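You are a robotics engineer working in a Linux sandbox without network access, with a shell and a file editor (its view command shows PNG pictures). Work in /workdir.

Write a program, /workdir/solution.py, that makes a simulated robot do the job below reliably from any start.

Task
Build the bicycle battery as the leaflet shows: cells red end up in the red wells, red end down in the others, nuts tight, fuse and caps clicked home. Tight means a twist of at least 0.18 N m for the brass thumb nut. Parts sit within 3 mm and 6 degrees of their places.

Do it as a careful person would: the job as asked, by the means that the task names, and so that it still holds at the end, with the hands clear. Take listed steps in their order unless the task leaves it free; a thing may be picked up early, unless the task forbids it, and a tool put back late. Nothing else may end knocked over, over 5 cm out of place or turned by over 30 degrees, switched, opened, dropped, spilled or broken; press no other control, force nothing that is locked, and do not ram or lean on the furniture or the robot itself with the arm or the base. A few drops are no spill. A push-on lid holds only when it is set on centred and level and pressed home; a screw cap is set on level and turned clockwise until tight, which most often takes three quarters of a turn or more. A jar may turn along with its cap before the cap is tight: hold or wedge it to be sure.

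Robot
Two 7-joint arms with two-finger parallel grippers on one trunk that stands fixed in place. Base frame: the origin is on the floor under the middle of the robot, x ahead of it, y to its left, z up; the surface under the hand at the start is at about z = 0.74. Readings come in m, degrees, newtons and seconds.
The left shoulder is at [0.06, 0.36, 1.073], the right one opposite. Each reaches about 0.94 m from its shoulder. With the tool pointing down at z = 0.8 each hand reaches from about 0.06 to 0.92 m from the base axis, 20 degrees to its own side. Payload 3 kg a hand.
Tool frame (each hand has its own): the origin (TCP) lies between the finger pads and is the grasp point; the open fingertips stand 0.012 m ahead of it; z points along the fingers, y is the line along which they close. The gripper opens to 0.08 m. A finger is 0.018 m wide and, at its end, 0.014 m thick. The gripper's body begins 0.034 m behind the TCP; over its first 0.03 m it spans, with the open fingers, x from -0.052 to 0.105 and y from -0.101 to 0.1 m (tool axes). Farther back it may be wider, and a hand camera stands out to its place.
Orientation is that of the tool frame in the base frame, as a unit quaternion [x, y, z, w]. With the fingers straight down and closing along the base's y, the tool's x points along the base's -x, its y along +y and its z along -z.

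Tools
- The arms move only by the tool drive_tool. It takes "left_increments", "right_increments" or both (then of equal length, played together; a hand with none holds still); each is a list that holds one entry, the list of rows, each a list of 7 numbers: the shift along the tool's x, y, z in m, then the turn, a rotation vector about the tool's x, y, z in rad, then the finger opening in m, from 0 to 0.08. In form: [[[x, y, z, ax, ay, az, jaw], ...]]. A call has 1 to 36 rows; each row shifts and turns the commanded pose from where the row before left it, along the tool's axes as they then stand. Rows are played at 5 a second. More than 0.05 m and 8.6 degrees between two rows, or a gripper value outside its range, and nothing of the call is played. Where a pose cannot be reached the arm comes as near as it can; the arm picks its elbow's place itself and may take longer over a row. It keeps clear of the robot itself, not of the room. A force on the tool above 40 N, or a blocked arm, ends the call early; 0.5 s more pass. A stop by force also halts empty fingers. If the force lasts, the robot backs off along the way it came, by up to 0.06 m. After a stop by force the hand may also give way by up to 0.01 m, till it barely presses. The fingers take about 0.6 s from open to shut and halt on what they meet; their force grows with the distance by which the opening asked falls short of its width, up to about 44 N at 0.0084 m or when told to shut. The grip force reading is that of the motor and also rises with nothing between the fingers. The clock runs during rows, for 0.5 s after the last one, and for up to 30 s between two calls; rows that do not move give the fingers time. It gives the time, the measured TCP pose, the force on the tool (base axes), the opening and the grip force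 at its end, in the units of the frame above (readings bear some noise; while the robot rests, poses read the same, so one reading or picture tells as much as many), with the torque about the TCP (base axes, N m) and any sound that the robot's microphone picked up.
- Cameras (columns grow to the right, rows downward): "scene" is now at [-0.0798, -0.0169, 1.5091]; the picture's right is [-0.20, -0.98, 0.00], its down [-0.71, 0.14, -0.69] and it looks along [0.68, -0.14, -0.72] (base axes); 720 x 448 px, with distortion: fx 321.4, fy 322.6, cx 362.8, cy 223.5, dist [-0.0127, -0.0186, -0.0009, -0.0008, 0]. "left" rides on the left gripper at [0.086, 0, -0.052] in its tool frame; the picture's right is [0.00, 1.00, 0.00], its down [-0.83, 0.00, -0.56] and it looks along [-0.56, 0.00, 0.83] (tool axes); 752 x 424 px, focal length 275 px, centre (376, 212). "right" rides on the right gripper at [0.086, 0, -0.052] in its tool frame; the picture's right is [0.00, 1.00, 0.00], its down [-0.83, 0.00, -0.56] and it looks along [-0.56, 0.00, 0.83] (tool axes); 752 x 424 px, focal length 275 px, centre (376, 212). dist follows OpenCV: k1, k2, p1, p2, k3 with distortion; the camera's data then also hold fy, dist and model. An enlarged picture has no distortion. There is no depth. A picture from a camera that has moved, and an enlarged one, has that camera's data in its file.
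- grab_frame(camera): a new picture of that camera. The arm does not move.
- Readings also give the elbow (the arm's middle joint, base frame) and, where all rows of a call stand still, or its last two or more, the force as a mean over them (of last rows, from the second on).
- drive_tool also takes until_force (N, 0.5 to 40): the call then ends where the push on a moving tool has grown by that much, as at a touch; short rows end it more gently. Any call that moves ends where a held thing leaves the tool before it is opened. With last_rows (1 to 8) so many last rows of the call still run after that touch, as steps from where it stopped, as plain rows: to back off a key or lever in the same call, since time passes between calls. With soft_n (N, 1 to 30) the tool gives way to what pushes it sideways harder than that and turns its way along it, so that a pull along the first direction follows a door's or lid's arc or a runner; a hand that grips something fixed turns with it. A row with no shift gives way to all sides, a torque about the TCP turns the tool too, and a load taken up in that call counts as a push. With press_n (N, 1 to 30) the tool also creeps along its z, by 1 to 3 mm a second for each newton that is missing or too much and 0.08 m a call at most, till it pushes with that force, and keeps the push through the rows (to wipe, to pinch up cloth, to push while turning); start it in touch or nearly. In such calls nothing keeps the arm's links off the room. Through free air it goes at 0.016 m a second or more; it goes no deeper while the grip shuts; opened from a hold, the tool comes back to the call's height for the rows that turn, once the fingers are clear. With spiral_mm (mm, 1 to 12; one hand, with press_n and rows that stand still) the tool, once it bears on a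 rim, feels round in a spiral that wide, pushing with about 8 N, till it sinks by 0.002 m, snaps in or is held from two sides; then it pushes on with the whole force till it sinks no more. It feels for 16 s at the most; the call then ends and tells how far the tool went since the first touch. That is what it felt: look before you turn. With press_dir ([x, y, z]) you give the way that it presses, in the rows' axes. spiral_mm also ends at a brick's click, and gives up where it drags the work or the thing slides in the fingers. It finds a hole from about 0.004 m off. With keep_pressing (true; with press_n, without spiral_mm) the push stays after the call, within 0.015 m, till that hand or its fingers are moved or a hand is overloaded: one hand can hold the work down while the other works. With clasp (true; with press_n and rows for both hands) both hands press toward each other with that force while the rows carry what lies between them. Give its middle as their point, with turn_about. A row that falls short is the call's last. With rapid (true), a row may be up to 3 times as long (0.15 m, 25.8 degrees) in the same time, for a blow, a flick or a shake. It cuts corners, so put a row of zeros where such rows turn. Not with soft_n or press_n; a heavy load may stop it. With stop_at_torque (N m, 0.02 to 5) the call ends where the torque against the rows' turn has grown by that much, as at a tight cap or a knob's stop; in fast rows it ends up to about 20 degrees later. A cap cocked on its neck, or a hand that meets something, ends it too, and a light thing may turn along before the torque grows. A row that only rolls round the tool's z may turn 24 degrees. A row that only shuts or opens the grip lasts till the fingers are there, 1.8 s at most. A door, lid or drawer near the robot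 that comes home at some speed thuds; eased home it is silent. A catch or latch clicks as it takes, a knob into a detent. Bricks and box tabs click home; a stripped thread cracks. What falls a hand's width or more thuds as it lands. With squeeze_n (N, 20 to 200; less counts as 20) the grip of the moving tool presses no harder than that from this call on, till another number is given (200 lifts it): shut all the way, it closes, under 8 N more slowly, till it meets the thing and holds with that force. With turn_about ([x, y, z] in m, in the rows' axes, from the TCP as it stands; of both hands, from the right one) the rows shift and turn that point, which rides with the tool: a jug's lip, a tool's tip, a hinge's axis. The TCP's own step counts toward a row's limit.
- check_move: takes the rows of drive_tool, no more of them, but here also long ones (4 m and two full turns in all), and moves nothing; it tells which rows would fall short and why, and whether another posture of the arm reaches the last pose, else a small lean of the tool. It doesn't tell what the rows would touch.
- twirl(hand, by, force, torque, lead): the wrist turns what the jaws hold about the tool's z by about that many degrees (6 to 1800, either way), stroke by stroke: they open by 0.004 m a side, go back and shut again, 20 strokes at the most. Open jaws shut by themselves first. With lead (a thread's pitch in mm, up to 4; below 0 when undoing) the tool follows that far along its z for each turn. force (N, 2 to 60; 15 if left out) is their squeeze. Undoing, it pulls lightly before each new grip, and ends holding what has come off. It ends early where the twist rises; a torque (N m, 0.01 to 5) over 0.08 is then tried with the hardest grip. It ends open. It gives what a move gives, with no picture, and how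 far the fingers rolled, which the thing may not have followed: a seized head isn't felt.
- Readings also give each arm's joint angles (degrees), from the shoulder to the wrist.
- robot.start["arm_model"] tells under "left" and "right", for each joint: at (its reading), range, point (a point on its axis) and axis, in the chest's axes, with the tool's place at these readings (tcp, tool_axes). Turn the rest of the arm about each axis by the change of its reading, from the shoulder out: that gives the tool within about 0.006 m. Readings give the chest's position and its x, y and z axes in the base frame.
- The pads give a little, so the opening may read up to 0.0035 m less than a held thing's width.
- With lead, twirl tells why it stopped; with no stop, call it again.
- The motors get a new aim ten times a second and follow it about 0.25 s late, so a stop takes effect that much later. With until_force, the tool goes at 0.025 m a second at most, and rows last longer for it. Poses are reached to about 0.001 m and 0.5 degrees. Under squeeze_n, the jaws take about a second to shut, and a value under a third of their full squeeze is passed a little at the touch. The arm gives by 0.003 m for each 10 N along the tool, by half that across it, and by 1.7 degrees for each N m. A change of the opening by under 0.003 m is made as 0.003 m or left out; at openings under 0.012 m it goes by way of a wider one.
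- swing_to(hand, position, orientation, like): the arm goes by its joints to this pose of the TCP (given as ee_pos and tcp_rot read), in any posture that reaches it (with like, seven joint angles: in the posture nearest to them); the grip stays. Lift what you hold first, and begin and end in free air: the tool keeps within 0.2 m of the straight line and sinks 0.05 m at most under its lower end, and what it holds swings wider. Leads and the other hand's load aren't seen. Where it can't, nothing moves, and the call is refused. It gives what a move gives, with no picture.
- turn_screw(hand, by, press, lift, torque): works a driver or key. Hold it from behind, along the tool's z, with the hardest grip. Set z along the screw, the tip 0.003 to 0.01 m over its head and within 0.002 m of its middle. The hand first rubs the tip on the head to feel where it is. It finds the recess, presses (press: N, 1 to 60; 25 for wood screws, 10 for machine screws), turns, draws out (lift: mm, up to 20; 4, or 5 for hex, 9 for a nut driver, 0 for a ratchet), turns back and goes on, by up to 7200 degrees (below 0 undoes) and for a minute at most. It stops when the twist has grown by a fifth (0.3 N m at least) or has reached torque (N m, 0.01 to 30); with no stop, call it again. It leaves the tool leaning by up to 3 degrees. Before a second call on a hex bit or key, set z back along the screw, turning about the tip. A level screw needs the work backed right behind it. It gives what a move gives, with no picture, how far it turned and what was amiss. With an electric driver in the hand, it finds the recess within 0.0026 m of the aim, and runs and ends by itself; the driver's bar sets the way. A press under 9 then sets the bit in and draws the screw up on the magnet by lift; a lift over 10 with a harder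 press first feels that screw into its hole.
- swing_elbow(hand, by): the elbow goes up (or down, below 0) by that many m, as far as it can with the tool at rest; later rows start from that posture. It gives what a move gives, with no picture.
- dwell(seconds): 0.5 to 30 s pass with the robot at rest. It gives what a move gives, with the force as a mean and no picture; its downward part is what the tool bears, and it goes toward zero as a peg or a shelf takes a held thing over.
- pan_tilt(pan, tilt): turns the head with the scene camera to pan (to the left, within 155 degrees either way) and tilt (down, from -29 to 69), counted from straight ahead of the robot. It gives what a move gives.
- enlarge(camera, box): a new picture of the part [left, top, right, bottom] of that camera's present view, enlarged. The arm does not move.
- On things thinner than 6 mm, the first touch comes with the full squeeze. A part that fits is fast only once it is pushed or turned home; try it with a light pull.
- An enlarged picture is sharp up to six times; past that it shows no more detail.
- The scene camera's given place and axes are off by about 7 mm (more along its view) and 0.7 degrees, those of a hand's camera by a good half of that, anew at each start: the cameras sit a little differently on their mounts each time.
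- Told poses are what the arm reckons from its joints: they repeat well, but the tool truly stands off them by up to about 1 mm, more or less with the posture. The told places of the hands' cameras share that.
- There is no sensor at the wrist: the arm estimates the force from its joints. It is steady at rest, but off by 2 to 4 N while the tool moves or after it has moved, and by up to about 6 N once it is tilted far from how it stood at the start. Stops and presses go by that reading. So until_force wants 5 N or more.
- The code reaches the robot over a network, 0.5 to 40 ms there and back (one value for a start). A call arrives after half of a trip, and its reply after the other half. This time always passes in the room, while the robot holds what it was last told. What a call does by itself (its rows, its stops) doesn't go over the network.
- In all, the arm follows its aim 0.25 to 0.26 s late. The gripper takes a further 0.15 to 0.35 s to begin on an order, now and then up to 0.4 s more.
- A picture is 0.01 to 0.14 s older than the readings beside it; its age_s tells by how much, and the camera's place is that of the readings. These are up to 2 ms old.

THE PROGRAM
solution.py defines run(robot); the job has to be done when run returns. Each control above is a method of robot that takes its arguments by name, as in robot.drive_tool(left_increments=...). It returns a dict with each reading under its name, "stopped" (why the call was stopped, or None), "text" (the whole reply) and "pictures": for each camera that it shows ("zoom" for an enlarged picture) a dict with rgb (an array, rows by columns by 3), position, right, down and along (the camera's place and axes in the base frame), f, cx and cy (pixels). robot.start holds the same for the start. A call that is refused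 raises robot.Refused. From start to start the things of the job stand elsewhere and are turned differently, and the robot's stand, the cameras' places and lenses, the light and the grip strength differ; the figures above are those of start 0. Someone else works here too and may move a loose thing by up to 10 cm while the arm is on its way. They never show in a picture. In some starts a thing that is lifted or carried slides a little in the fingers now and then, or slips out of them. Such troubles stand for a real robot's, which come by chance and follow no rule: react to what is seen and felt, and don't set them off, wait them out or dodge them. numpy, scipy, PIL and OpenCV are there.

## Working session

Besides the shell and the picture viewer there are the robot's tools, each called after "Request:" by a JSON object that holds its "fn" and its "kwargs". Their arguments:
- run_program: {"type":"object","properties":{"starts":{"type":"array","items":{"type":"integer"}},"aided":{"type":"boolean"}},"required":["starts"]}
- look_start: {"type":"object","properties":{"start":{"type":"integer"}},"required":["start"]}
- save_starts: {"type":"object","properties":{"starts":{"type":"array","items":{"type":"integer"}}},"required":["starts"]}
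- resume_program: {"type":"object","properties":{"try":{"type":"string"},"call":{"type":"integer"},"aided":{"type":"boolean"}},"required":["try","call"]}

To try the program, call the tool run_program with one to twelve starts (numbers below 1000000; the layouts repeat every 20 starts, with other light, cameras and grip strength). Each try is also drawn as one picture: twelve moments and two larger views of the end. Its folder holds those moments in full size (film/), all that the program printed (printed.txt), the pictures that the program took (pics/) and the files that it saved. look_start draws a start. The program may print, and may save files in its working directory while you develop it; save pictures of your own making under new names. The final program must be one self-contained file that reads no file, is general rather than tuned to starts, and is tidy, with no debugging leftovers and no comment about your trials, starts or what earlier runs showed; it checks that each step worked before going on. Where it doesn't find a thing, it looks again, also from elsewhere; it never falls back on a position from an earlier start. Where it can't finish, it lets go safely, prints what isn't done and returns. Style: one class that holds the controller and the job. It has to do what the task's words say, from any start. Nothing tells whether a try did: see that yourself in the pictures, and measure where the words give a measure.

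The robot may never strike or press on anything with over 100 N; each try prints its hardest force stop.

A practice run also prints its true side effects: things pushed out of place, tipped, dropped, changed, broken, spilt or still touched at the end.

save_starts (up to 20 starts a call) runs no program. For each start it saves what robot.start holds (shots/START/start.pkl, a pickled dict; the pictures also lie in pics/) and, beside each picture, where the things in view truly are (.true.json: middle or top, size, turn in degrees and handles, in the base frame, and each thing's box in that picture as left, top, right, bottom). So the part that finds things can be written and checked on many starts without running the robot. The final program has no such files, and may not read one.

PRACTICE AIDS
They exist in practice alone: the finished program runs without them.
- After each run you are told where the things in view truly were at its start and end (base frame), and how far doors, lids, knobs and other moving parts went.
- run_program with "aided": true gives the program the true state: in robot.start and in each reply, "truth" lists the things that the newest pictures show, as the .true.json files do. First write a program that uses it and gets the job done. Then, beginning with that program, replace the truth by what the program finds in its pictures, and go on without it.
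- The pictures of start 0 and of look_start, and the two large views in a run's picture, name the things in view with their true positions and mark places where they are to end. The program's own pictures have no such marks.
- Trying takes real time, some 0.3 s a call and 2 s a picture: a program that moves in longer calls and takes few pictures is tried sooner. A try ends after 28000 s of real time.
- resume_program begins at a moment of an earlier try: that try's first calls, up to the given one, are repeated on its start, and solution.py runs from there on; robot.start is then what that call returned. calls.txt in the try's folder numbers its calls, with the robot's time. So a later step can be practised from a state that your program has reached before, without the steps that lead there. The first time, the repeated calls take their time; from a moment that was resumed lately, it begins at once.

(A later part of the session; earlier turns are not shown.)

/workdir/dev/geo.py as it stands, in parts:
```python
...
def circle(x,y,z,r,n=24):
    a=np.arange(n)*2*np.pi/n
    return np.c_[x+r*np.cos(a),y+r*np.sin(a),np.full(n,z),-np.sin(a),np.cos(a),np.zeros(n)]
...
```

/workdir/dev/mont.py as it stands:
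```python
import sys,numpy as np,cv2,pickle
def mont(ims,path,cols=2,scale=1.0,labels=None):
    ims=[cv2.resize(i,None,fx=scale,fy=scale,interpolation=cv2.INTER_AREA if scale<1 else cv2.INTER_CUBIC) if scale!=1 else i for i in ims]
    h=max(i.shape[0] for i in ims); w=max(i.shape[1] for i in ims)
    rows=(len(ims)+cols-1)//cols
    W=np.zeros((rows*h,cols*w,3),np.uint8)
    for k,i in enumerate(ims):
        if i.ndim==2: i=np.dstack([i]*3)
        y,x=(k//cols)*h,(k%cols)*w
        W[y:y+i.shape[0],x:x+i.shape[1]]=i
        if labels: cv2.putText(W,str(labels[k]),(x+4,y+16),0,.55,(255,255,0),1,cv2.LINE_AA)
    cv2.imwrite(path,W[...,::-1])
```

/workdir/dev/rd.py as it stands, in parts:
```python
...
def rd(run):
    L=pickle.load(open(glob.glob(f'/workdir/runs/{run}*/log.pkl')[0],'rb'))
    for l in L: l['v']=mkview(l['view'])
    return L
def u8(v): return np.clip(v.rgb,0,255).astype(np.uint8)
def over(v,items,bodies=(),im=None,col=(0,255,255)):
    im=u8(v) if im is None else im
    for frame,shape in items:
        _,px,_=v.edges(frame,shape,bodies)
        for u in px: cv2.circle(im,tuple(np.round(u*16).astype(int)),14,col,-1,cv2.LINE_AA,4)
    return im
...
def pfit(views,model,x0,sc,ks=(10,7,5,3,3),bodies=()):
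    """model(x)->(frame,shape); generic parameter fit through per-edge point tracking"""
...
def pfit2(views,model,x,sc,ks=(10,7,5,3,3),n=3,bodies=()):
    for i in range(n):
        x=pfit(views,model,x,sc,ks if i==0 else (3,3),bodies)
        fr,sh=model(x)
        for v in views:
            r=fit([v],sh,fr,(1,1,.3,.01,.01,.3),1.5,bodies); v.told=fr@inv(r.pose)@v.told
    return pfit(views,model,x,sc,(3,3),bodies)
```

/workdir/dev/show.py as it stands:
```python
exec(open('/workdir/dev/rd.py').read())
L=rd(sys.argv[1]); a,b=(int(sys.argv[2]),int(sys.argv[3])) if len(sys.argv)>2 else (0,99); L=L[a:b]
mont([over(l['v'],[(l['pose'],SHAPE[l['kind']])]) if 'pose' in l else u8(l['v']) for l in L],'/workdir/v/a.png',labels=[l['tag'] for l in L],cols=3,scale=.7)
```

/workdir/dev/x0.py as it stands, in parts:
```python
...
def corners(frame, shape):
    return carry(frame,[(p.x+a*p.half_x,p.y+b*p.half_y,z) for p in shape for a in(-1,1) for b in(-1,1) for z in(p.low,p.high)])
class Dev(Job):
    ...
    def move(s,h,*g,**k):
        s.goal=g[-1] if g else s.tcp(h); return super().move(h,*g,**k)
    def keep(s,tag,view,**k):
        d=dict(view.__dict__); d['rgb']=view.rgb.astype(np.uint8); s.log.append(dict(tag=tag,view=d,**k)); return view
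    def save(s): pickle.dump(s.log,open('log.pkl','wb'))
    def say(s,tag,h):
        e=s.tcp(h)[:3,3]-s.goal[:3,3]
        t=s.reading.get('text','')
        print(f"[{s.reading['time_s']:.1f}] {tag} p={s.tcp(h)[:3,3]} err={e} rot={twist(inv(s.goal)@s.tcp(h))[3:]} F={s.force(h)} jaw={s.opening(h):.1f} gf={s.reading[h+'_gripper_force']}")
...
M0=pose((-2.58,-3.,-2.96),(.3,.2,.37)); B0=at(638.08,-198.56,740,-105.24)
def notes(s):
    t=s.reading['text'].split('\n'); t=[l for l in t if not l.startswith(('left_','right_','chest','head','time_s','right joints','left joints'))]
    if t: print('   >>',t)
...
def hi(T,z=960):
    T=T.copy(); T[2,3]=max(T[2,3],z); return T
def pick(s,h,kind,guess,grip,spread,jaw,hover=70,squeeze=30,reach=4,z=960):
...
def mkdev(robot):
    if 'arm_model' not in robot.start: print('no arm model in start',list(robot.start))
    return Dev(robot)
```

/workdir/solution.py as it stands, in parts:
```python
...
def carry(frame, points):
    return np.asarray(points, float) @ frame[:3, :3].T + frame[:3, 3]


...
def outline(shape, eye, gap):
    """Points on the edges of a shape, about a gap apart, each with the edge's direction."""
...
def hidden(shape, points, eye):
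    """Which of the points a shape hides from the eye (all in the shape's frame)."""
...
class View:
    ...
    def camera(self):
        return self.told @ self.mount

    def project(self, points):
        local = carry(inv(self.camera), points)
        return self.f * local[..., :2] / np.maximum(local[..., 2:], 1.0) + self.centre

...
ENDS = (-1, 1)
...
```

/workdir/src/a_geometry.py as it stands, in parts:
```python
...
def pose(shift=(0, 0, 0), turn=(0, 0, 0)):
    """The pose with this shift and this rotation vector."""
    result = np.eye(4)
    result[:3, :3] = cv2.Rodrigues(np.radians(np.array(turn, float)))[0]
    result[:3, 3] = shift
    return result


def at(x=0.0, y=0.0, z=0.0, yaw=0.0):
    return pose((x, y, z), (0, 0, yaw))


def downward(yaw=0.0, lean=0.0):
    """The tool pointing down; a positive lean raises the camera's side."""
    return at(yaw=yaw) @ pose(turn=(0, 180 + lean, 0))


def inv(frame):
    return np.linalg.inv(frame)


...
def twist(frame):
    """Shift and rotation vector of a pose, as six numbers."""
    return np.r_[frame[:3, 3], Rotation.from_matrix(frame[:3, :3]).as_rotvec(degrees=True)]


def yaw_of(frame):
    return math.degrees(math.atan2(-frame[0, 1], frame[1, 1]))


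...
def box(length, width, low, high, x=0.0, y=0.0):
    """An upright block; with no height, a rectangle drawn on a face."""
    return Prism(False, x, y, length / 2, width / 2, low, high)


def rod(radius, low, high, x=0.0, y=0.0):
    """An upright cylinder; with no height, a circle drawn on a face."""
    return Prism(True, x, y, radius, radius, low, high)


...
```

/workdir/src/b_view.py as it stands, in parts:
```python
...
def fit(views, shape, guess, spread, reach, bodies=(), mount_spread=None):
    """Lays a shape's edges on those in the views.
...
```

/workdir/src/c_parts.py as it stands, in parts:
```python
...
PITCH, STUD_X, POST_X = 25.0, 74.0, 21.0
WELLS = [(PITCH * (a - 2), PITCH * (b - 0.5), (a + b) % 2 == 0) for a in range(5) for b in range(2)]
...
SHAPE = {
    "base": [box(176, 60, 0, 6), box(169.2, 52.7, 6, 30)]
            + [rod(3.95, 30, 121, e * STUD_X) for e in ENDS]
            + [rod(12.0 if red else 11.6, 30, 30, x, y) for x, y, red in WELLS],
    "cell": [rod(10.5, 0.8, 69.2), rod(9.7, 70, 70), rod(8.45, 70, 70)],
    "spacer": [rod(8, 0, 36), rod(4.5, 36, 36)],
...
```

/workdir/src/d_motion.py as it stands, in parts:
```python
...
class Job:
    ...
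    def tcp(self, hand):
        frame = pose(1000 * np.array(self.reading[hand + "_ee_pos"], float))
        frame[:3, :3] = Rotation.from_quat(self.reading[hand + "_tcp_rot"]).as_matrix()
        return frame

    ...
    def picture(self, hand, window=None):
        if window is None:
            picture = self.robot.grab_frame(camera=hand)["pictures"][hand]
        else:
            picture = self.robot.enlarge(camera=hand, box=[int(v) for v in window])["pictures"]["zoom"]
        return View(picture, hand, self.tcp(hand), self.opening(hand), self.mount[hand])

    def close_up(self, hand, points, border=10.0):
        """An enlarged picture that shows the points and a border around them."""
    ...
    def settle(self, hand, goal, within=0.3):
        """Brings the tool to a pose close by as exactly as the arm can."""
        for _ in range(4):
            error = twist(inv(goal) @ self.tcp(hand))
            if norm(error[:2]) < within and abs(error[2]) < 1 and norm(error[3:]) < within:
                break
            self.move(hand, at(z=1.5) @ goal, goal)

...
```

View /workdir/v/a.png

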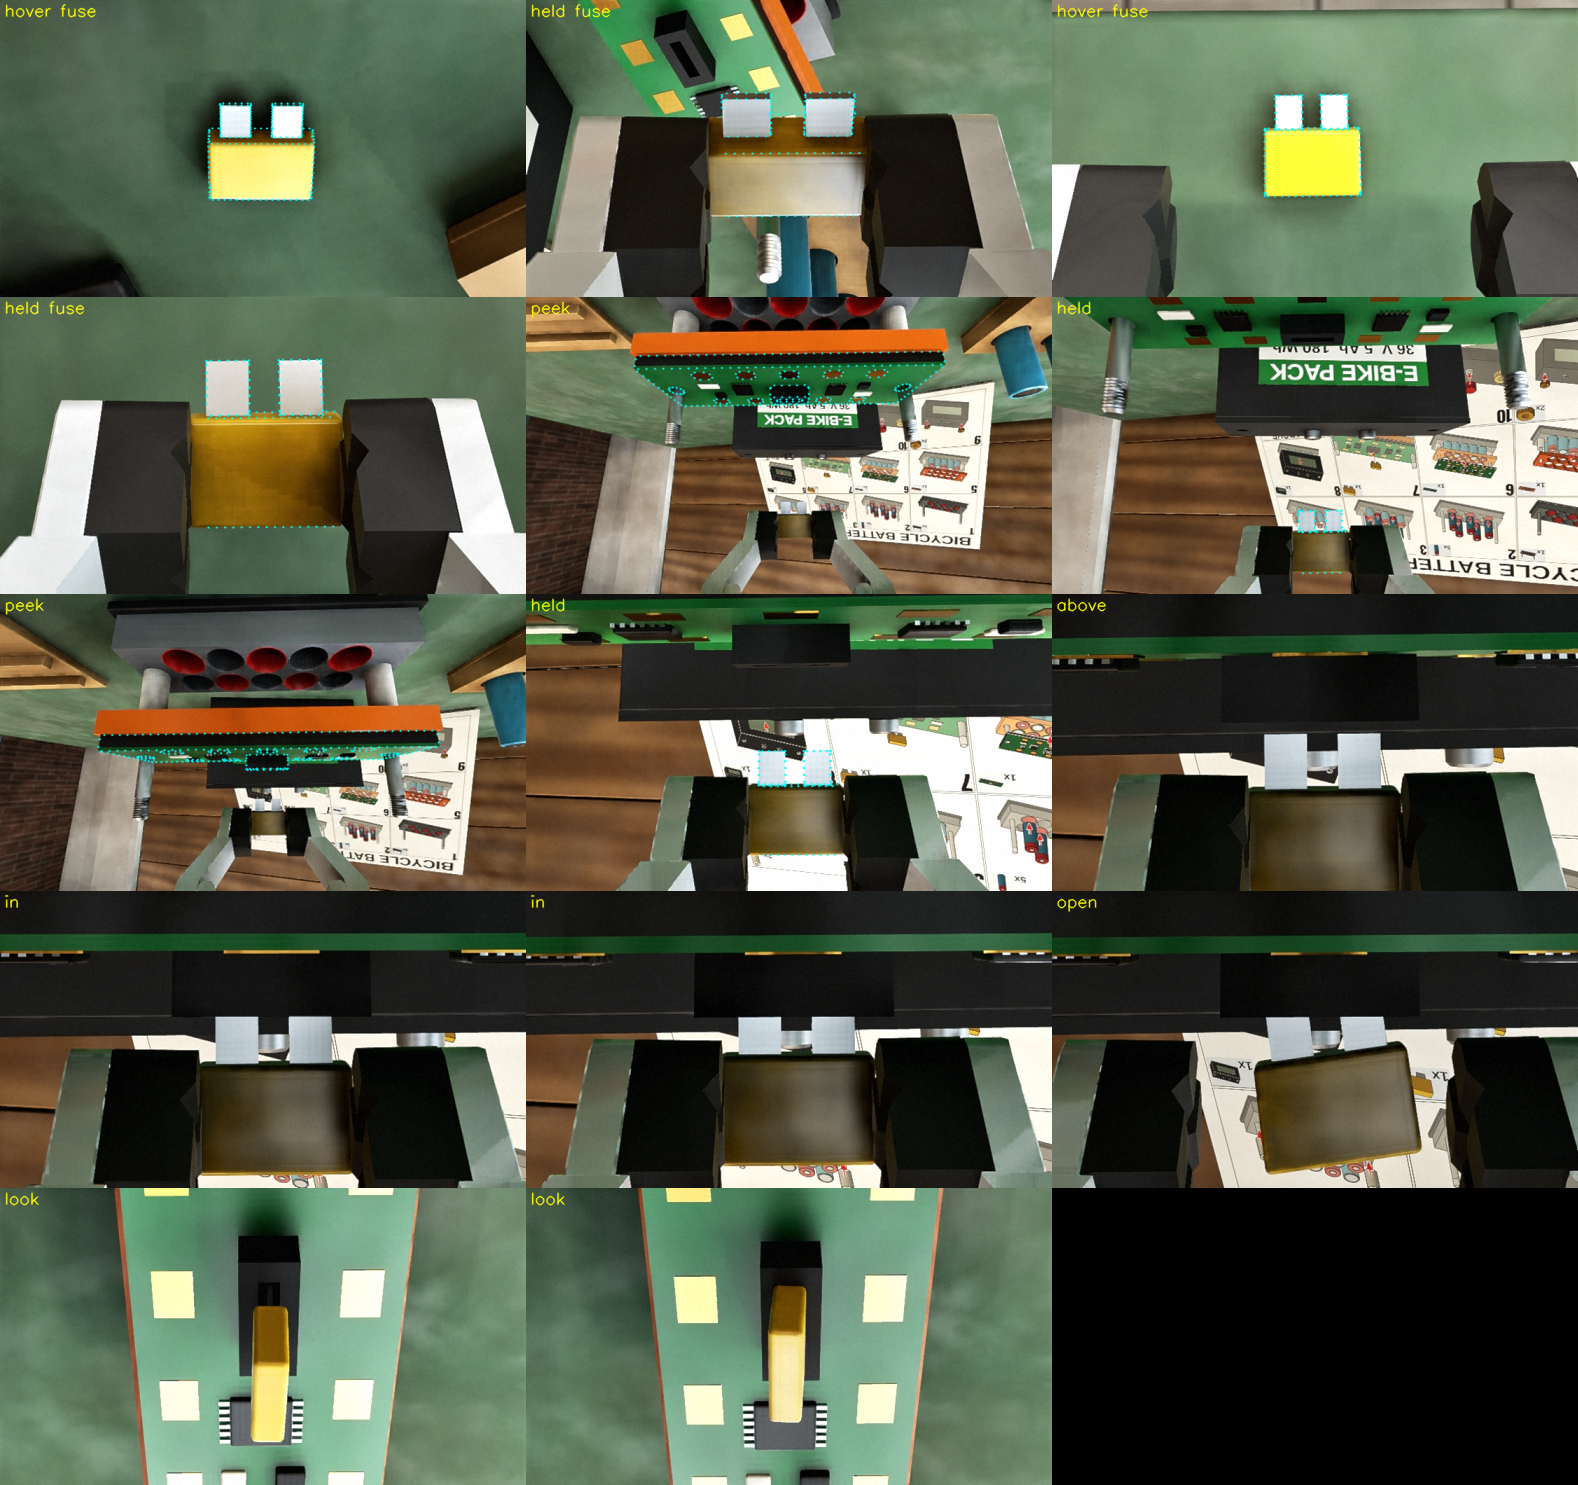

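```bash
cd /workdir; tail -1 runs/013_start0/calls.txt; cat >> dev/x0.py <<'E'
M1=M0@pose((-.85,0,0))
E
python3 - <<'E'
exec(open('/workdir/dev/rd.py').read())
L=rd('013'); 
for l in L[1:4:2]: print(twist(inv(l['v'].tcp)@l['pose']@at(z=12.8)))
E
cat > dev/x5.py <<'E'
def run(robot):
    s=mkdev(robot); h='right'; s.mount[h]=M1; base=at(638.1,-198.5,740,-105.3)
    stack=[(base@at(z=66),SHAPE['holder']),(base@at(z=78),SHAPE['board'])]
    held=pick(s,h,'cover',at(771,-215,740,70),at(z=101)@downward(0),(3,3,.5,.2,.2,3),78,hover=90,z=1000,squeeze=40)
    W=base@at(0,0,6,180); G=W@inv(held)
    s.move(h,at(z=150)@base@at(y=-170)@inv(base)@G); s.say('peek',h)
    v=s.keep('peek',s.close_up(h,corners(base,SHAPE['base']),5),kind='board')
    r=fit([v],SHAPE['board'],base@at(z=78),(2,2,.5,.2,.2,1),3,bodies=[(v.tcp@held,SHAPE['cover'])]); print('  board',twist(inv(base)@r.pose),r[1:]); s.log[-1]['pose']=r.pose
    base=r.pose@at(z=-78); base=at(*base[:2,3],740,yaw_of(base))
    W=base@at(0,0,6,180); G=W@inv(held)
    s.move(h,at(z=150)@G,at(z=95)@G,step=25); s.settle(h,at(z=90)@G); s.say('above',h); s.keep('above',s.picture(h))
    for dz in (60,30,15,-3):
        ok=s.move(h,at(z=dz)@G,step=5,until_force=7); s.say('in %g'%dz,h); notes(s)
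        if not ok: break
    s.keep('in',s.picture(h))
    s.move(h,jaw=74,rest=2); notes(s); s.move(h,at(z=80)@G)
    v=s.keep('after',s.close_up(h,corners(W,SHAPE['cover']),5),kind='cover')
    r=fit([v],SHAPE['cover'],W,(2,2,5,1,1,1),3); print('  cover',twist(inv(W)@r.pose),r[1:]); s.log[-1]['pose']=r.pose
    # nut
    held=pick(s,h,'nut',at(455,52,740),at(z=13.5)@downward(20),(4,4,.3,.1,.1,.01),44,reach=6,z=930); print('held',twist(inv(held)))
    N=base@at(STUD_X,0,112,105); G=N@inv(held)
    s.move(h,hi(G,930),at(z=45)@G); s.say('peek',h)
    v=s.keep('peek',s.close_up(h,corners(N,SHAPE['nut']),25),kind='stud'); SHAPE['stud']=[rod(3.95,0,9),rod(3,10,10),box(176,60,-106,0,-STUD_X)]
    r=fit([v],SHAPE['stud'],base@at(STUD_X,0,112),(2,2,1,.2,.2,.5),3,bodies=[(v.tcp@held,SHAPE['nut'])]); print('  stud',twist(inv(base)@r.pose),r[1:]); s.log[-1]['pose']=r.pose
    N=at(*r.pose[:2,3],852,0); G=N@inv(held)
    s.move(h,at(z=14)@G,step=10); s.settle(h,at(z=13)@G); s.say('above',h); s.keep('above',s.close_up(h,corners(N,SHAPE['nut']),15))
    ok=s.move(h,at(z=0)@G,step=2,until_force=6); s.say('touch',h); notes(s); s.keep('touch',s.close_up(h,corners(N,SHAPE['nut']),15))
    s.save()
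E
./mk dev/x0.py dev/x5.py
```

```text
138 216.9 s drive_tool
[ -0.85  -0.5   10.57 -68.97 -68.6   69.78]
[  -8.15   -0.6    11.96 -102.55 -100.85   41.07]
```

```bash
cd /workdir; sed -i 's/M1=M0@pose((-.85,0,0))/M1=M0@pose((.65,0,0))/' dev/x0.py; ./mk dev/x0.py dev/x5.py
```

```text
(no output)
```

Request:
{"fn": "resume_program", "kwargs": {"try": "013_start0", "call": 138}}

```text
start 0: the program ran to its end; ended at 265 s after 42 calls; force stops 0; side effects: bp nut0 is still touched; picture: runs/014_start0/film.png
truly, at the start (base frame, m): battery base middle [0.638, -0.197, 0.801], turned -105.0 degrees; lithium cell middle [0.685, 0.04, 0.78], turned -105.0 degrees; lithium cell middle [0.721, 0.173, 0.78], turned -105.0 degrees; lithium cell middle [0.746, 0.071, 0.78], turned -105.0 degrees; lithium cell middle [0.709, 0.129, 0.78], turned -105.0 degrees; lithium cell middle [0.734, 0.027, 0.78], turned -105.0 degrees; lithium cell middle [0.769, 0.16, 0.78], turned -105.0 degrees; lithium cell middle [0.697, 0.084, 0.78], turned -105.0 degrees; lithium cell middle [0.722, -0.017, 0.78], turned -105.0 degrees; lithium cell middle [0.757, 0.116, 0.78], turned -105.0 degrees; lithium cell middle [0.673, -0.004, 0.78], turned -105.0 degrees; cell holder middle [0.473, -0.425, 0.759], turned -13.0 degrees; contact board middle [0.593, -0.453, 0.765], turned -104.0 degrees; battery cover middle [0.766, -0.216, 0.797], turned 70.0 degrees; spacer tube middle [0.599, 0.143, 0.758], turned -121.0 degrees; spacer tube middle [0.449, -0.153, 0.758], turned -1.0 degrees
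truly, at the end (base frame, m): battery base middle [0.637, -0.199, 0.802], turned -105.0 degrees; lithium cell middle [0.685, 0.04, 0.78], turned -105.0 degrees; lithium cell middle [0.721, 0.173, 0.78], turned -105.0 degrees; lithium cell middle [0.746, 0.071, 0.78], turned -105.0 degrees; lithium cell middle [0.709, 0.129, 0.78], turned -105.0 degrees; lithium cell middle [0.734, 0.027, 0.78], turned -105.0 degrees; lithium cell middle [0.769, 0.16, 0.78], turned -105.0 degrees; lithium cell middle [0.697, 0.084, 0.78], turned -105.0 degrees; lithium cell middle [0.722, -0.017, 0.78], turned -105.0 degrees; lithium cell middle [0.757, 0.116, 0.78], turned -105.0 degrees; lithium cell middle [0.673, -0.004, 0.78], turned -105.0 degrees; cell holder middle [0.637, -0.199, 0.813], turned 76.0 degrees; contact board middle [0.637, -0.199, 0.827], turned -105.0 degrees; battery cover middle [0.637, -0.2, 0.806], turned 76.0 degrees; spacer tube middle [0.656, -0.127, 0.788], turned -135.0 degrees; brass thumb nut middle [0.618, -0.27, 0.869], turned -93.0 degrees
ed p=[ 769.4 -215.3 1000.6] err=[-0.46 -0.07  0.6 ] rot=[ 0.05  0.03 -0.14] F=[ 0.3 -2.1 -1.6] jaw=59.5 gf=43.3
  slip [-0.2   1.05  0.18  0.21  0.04  0.02] (0.8658536585365854, 164)
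[228.3] peek p=[ 474.7 -153.6  996. ] err=[-0.17  0.27 -0.45] rot=[ 0.06 -0.03  0.35] F=[-1.3 -0.1 -1.4] jaw=59.5 gf=44.3
  board [ 0.82 -0.63 77.79 -0.01  0.05 -0.1 ] (0.8876404494382022, 267)
[235.5] above p=[ 638.1 -198.8  935.9] err=[ 0.08  0.49 -0.55] rot=[ 0.13 -0.13 -0.32] F=[-0.4 -0.5 -0.6] jaw=59.5 gf=44.3
[237.4] in 60 p=[ 637.9 -199.1  907.1] err=[-0.12  0.19  0.65] rot=[-0.03 -0.1   0.25] F=[ 0.2 -1.4 -0.9] jaw=59.5 gf=44.3
[239.5] in 30 p=[ 638.3 -199.2  876.1] err=[ 0.28  0.09 -0.35] rot=[ 0.06 -0.04 -0.32] F=[-0.5 -0.1 -2.1] jaw=59.5 gf=44.6
[240.8] in 15 p=[ 637.7 -199.3  861.7] err=[-0.32 -0.01  0.25] rot=[-0.1  -0.01  0.25] F=[-0.1 -0.1 -1.1] jaw=59.5 gf=43.8
[242.4] in -3 p=[ 637.9 -199.2  848.9] err=[-0.12  0.09  5.45] rot=[-0.19 -0.08  0.25] F=[-0.4 -1.2  0. ] jaw=59.5 gf=44.2
   >> ["stopped in row 5 (right hand): the force on the tool changed by as much as was asked; the commanded pose now lies on the row's line, as far along as the tool got"]
  cover [ 0.22 -0.47  2.11  0.01 -0.12 -0.32] (0.8136363636363636, 220)
[247.8] hover nut p=[453.9  51.4 822. ] err=[-1.1 -0.6 -1.5] rot=[ 0.09  0.13 -0.39] F=[ 0.4 -0.8  0.7] jaw=43.7 gf=0.1
  fit [ 3.13  2.3  -0.35 -0.02  0.03  0.  ] (0.7, 150)
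[250.5] down p=[458.5  53.5 752.9] err=[ 0.36 -0.8  -0.25] rot=[ 0.13 -0.13  0.08] F=[-1.5  0.2  0.8] jaw=43.7 gf=0.0
[252.2] shut p=[458.4  53.5 752.8] err=[-0.1  0.  -0.1] rot=[-0.02  0.11 -0.  ] F=[-1.5  0.1  0.7] jaw=22.8 gf=29.1
[255.0] lifted p=[458.3  53.4 930. ] err=[ 0.16 -0.9   0.  ] rot=[-0.35 -0.09  0.08] F=[-0.1  0.2 -0.3] jaw=22.8 gf=28.1
  slip [ 1.11 -0.22  0.38 -0.94  0.15 -0.  ] (0.7321428571428571, 112)
held [ -0.88  -0.79  12.76 -31.08 176.95   1.25]
[257.8] peek p=[ 618.4 -270.7  909.9] err=[1.66 0.48 0.14] rot=[ 0.02 -0.11  0.07] F=[ 0.1 -0.6 -0.1] jaw=22.8 gf=28.5
  stud [ 73.08   0.74 114.99  -0.59   0.02  -0.16] (0.8646864686468647, 303)
[263.8] above p=[ 617.3 -269.6  878.2] err=[-0.4   0.89  0.44] rot=[ 0.02 -0.12 -0.11] F=[ 0.6 -0.7 -0.3] jaw=22.8 gf=28.9
[264.9] touch p=[ 617.1 -270.9  874.8] err=[-0.6  -0.41 10.04] rot=[-0.   -0.   -0.11] F=[ 0.  -1.7 -2.1] jaw=22.8 gf=28.9
   >> ["stopped in row 3 (right hand): the force on the tool changed by as much as was asked; the commanded pose now lies on the row's line, as far along as the tool got"]
```

```bash
cd /workdir; cut -c1-200 runs/014_start0/printed.txt | head -18; sed -i 's/^L=rd/SHAPE["stud"]=[rod(3.95,0,9),rod(3,10,10),box(176,60,-106,0,-STUD_X)]\nL=rd/' dev/show.py; python3 dev/show.py 014; tail -1 runs/014_start0/calls.txt
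```

```text
[218.8] hover cover p=[ 771.2 -215.2  930.7] err=[ 0.2 -0.2 -0.3] rot=[-0.25 -0.04  0.04] F=[ 0.1 -1.1 -0.4] jaw=77.8 gf=0.0
  fit [-0.38  0.96  0.38 -0.01 -0.13 -0.09] (0.8486238532110092, 218)
[221.7] down p=[ 769.9 -215.4  841. ] err=[ 0.04 -0.17 -0.38] rot=[ 0.05  0.03 -0.14] F=[-0.3 -0.4  0.9] jaw=77.8 gf=0.0
[223.3] shut p=[ 769.9 -215.4  841. ] err=[0. 0. 0.] rot=[-0. -0.  0.] F=[-0.9 -0.5  1.7] jaw=59.5 gf=44.0
[226.1] lifted p=[ 769.4 -215.3 1000.6] err=[-0.46 -0.07  0.6 ] rot=[ 0.05  0.03 -0.14] F=[ 0.3 -2.1 -1.6] jaw=59.5 gf=43.3
  slip [-0.2   1.05  0.18  0.21  0.04  0.02] (0.8658536585365854, 164)
[228.3] peek p=[ 474.7 -153.6  996. ] err=[-0.17  0.27 -0.45] rot=[ 0.06 -0.03  0.35] F=[-1.3 -0.1 -1.4] jaw=59.5 gf=44.3
  board [ 0.82 -0.63 77.79 -0.01  0.05 -0.1 ] (0.8876404494382022, 267)
[235.5] above p=[ 638.1 -198.8  935.9] err=[ 0.08  0.49 -0.55] rot=[ 0.13 -0.13 -0.32] F=[-0.4 -0.5 -0.6] jaw=59.5 gf=44.3
[237.4] in 60 p=[ 637.9 -199.1  907.1] err=[-0.12  0.19  0.65] rot=[-0.03 -0.1   0.25] F=[ 0.2 -1.4 -0.9] jaw=59.5 gf=44.3
[239.5] in 30 p=[ 638.3 -199.2  876.1] err=[ 0.28  0.09 -0.35] rot=[ 0.06 -0.04 -0.32] F=[-0.5 -0.1 -2.1] jaw=59.5 gf=44.6
[240.8] in 15 p=[ 637.7 -199.3  861.7] err=[-0.32 -0.01  0.25] rot=[-0.1  -0.01  0.25] F=[-0.1 -0.1 -1.1] jaw=59.5 gf=43.8
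[242.4] in -3 p=[ 637.9 -199.2  848.9] err=[-0.12  0.09  5.45] rot=[-0.19 -0.08  0.25] F=[-0.4 -1.2  0. ] jaw=59.5 gf=44.2
   >> ["stopped in row 5 (right hand): the force on the tool changed by as much as was asked; the commanded pose now lies on the row's line, as far along as the tool got"]
  cover [ 0.22 -0.47  2.11  0.01 -0.12 -0.32] (0.8136363636363636, 220)
[247.8] hover nut p=[453.9  51.4 822. ] err=[-1.1 -0.6 -1.5] rot=[ 0.09  0.13 -0.39] F=[ 0.4 -0.8  0.7] jaw=43.7 gf=0.1
  fit [ 3.13  2.3  -0.35 -0.02  0.03  0.  ] (0.7, 150)
[250.5] down p=[458.5  53.5 752.9] err=[ 0.36 -0.8  -0.25] rot=[ 0.13 -0.13  0.08] F=[-1.5  0.2  0.8] jaw=43.7 gf=0.0
180 264.9 s enlarge
```

View /workdir/v/a.png

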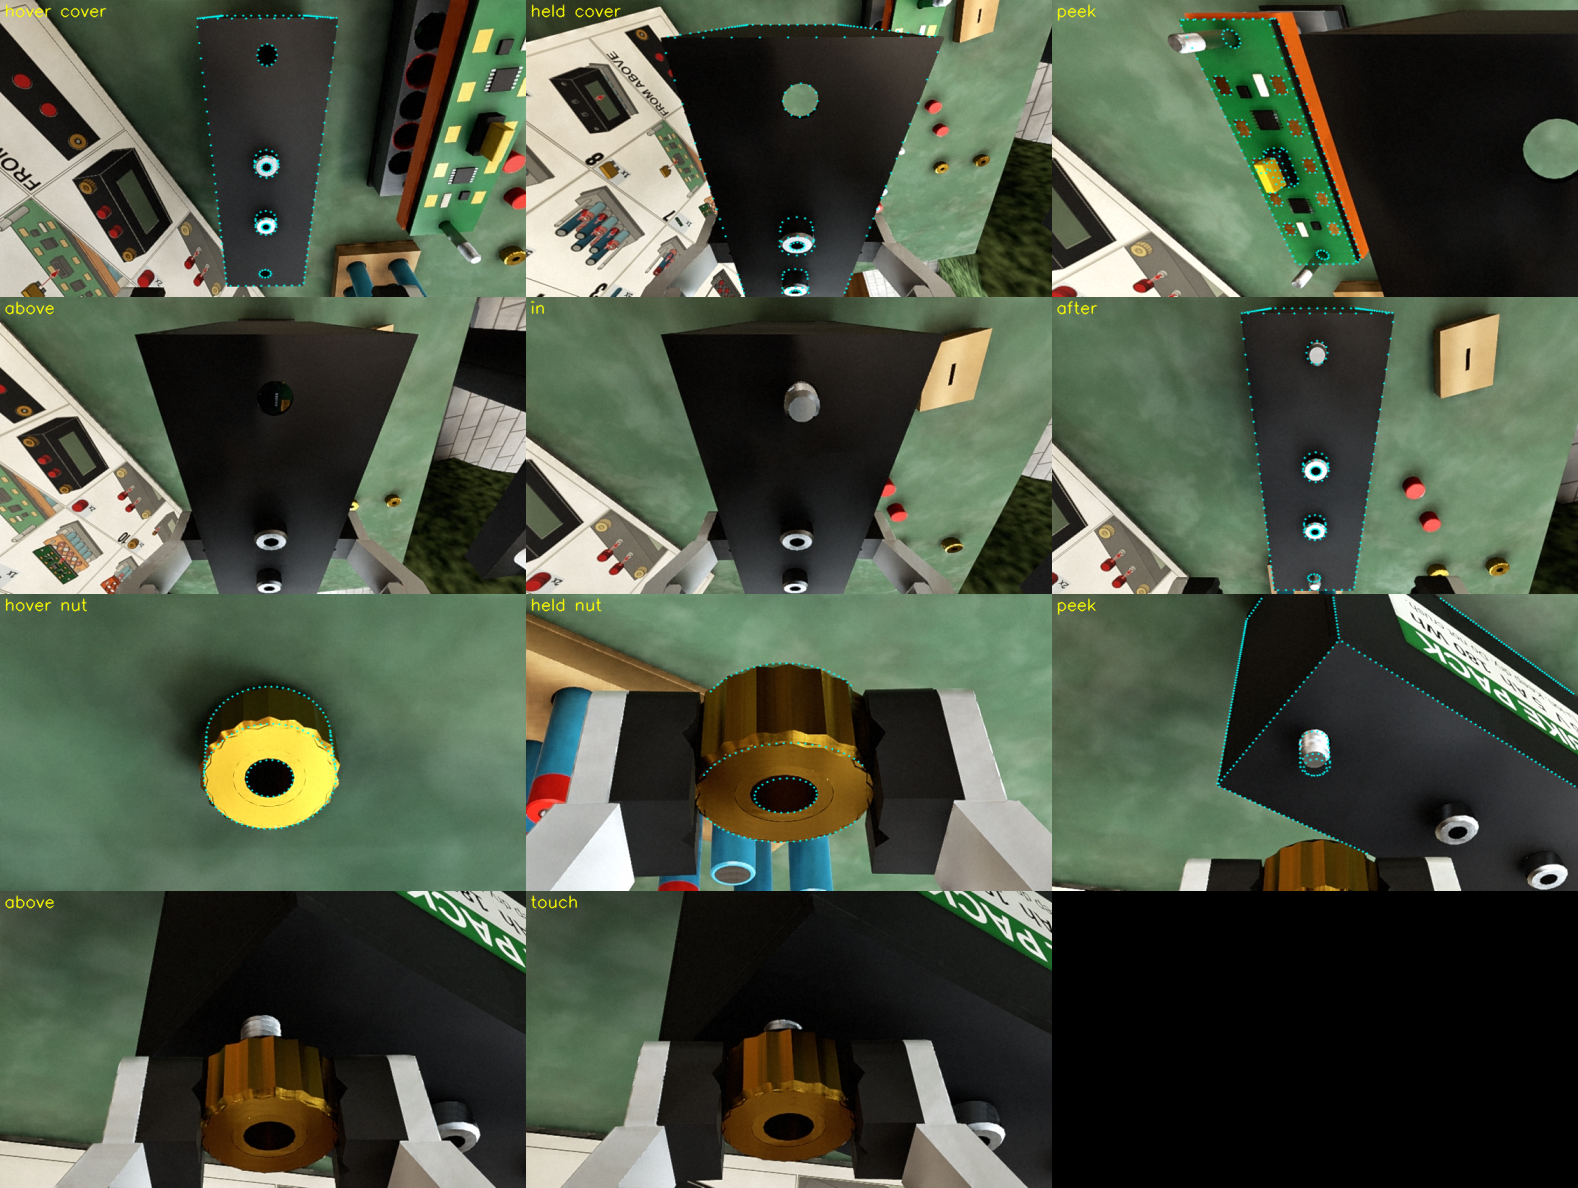

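```bash
cd /workdir; python3 - <<'E'
exec(open('/workdir/dev/rd.py').read())
import solution
L=rd('014'); V=[l['v'] for l in L]
L3=rd('013'); L0=rd('010')
out=[u8(V[7]),u8(L3[3]['v']),u8(L3[2]['v']),u8(L0[8]['v'])]
M1=solution.M1
FG=lambda j:[box(18,14,-8,12,0,e*(j/2+7)) for e in ENDS]
def ov(v):
    v.mount=M1; im=u8(v); fr=v.tcp; sh=FG(v.jaw); eye=carry(inv(fr),v.camera[:3,3]); P,_=outline(sh,eye,1); P=P[~hidden(sh,P,eye)]
    for u in v.project(carry(fr,P)): cv2.circle(im,tuple(np.round(u*16).astype(int)),14,(255,0,0),-1,cv2.LINE_AA,4)
    return im
mont([ov(v) for v in (V[7],L3[3]['v'],L3[2]['v'],L0[8]['v'])],'v/a.png',cols=2,scale=1.25)
E
```

```text
(no output)
```

View /workdir/v/a.png

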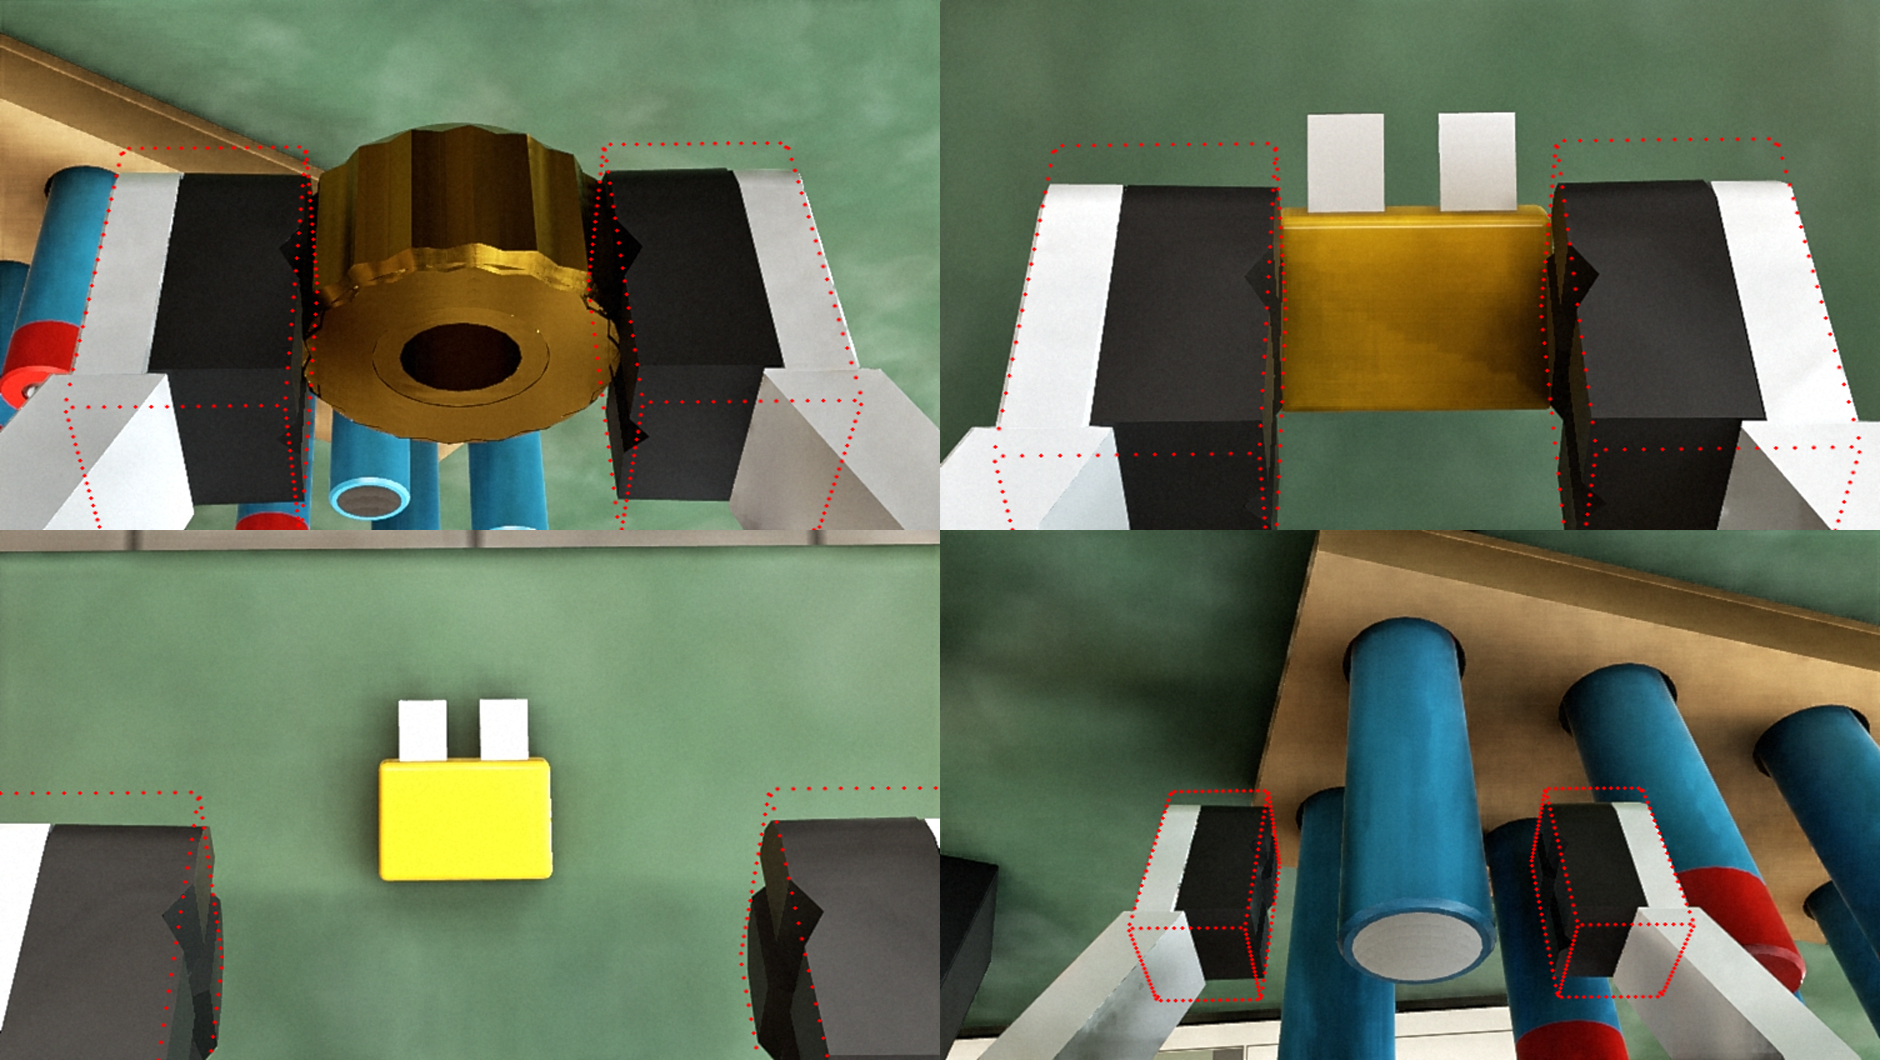

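```bash
cd /workdir; python3 - <<'E'
exec(open('/workdir/dev/rd.py').read())
L=rd('014'); V=[l['v'] for l in L]; out=[]
def nut(x): return at(x[0],x[1],740),[rod(x[2],x[3],x[4]),rod(x[5],x[6],x[6])]
p=L[6]['pose']; x=pfit([V[6]],nut,[p[0,3],p[1,3],11.8,0,12.5,4.1,13.5],[2,2,1,.01,2,1,2],ks=(8,5,3,3)); out+=[over(V[6],[nut(x)])]
p=L[7]['pose']
def nut2(y): return p@at(y[0],y[1],y[2]),[rod(y[3],0,y[4]),rod(y[5],y[6],y[6])]
y=pfit([V[7]],nut2,[0,0,-1,x[2],x[4],x[5],x[6]],[2,2,2,.05,2,.2,2],ks=(12,8,5,3,3)); out+=[over(V[7],[nut2(y)])]
def cov(x): return at(x[0],x[1],740,x[2]),[box(x[3],x[4],8,x[5])]+[rod(x[6],x[5],x[7],e*x[8]) for e in ENDS]+[rod(r,x[11],x[11],e*x[8]) for e in ENDS for r in x[9:11]]+[rod(x[12],x[5],x[13],e*x[14]) for e in ENDS]+[rod(x[15],x[16],x[16],e*x[14]) for e in ENDS]
x=pfit2([V[5],V[8]],cov,[637.7,-199,-105.5,176,60,114,6.5,121,21,5.5,2.7,122,3.95,121,74,3,122],[2,2,1,1,1,.3]+[1]*11,ks=(6,5,3,3)); out+=[over(v,[cov(x)]) for v in (V[5],V[8])]
L=rd('010'); V=[l['v'] for l in L]
def base(x): return at(x[0],x[1],740,x[2]),[box(x[3],x[4],0,x[5]),box(x[6],x[7],x[5],x[8])]+[rod(x[9],x[8],x[10],e*x[11]) for e in ENDS]+[rod(x[12],x[13],x[13],e*x[11]) for e in ENDS]+[rod(x[14] if red else x[15],x[8],x[8],a,b) for a,b,red in WELLS]
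x=pfit2(V[:6]+V[12:14],base,[638,-198.5,-105.2,176,60,8,169.2,52.7,30,3.95,121,74,3,122,12,11.6],[2]*16,ks=(4,3,3),bodies=[]); out+=[over(v,[base(x)]) for v in (V[1],V[3])]
mont(out,'v/a.png',cols=2)
E
```

```text
n 142 med 0.3 [457.95  54.13  11.58   0.    11.94   4.29  11.86]
n 113 med 0.64 [-1.29 -0.74  1.18 11.59 11.6   4.38 11.46]
n 533 med 0.62 [ 637.55 -199.56 -105.66  174.17   59.14  115.85    6.29  121.98   20.8     5.47    2.65  123.13    4.14  121.65   73.36    2.97  123.09]
n 537 med 0.36 [ 637.54 -199.56 -105.66  174.15   59.09  115.89    6.39  122.03   20.76    5.52    2.62  123.15    4.07  121.73   73.39    3.03  123.05]
n 538 med 0.37 [ 637.52 -199.6  -105.66  174.07   59.07  115.92    6.39  122.05   20.75    5.52    2.62  123.17    4.05  121.81   73.39    3.01  123.1 ]
n 538 med 0.37 [ 637.5  -199.63 -105.66  174.02   59.04  115.96    6.38  122.07   20.74    5.52    2.62  123.19    4.04  121.85   73.36    3.01  123.13]
n 2910 med 0.86 [ 638.17 -198.2  -105.28  174.9    58.62    7.44  168.59   52.33   30.15    3.9   120.95   73.79    2.76  122.11   11.98   11.63]
n 3193 med 0.92 [ 638.21 -198.19 -105.31  174.07   57.51    7.07  169.04   52.36   30.09    3.89  120.85   73.82    2.82  122.12   12.01   11.66]
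n 3638 med 0.64 [ 638.3  -198.11 -105.29  175.15   57.35    6.88  168.51   52.47   30.05    3.85  120.84   73.87    2.8   121.93   11.87   11.54]
n 3671 med 0.49 [ 638.31 -198.1  -105.28  176.02   57.25    6.99  168.61   52.5    30.02    3.85  120.66   73.86    2.91  121.57   11.84   11.52]
```

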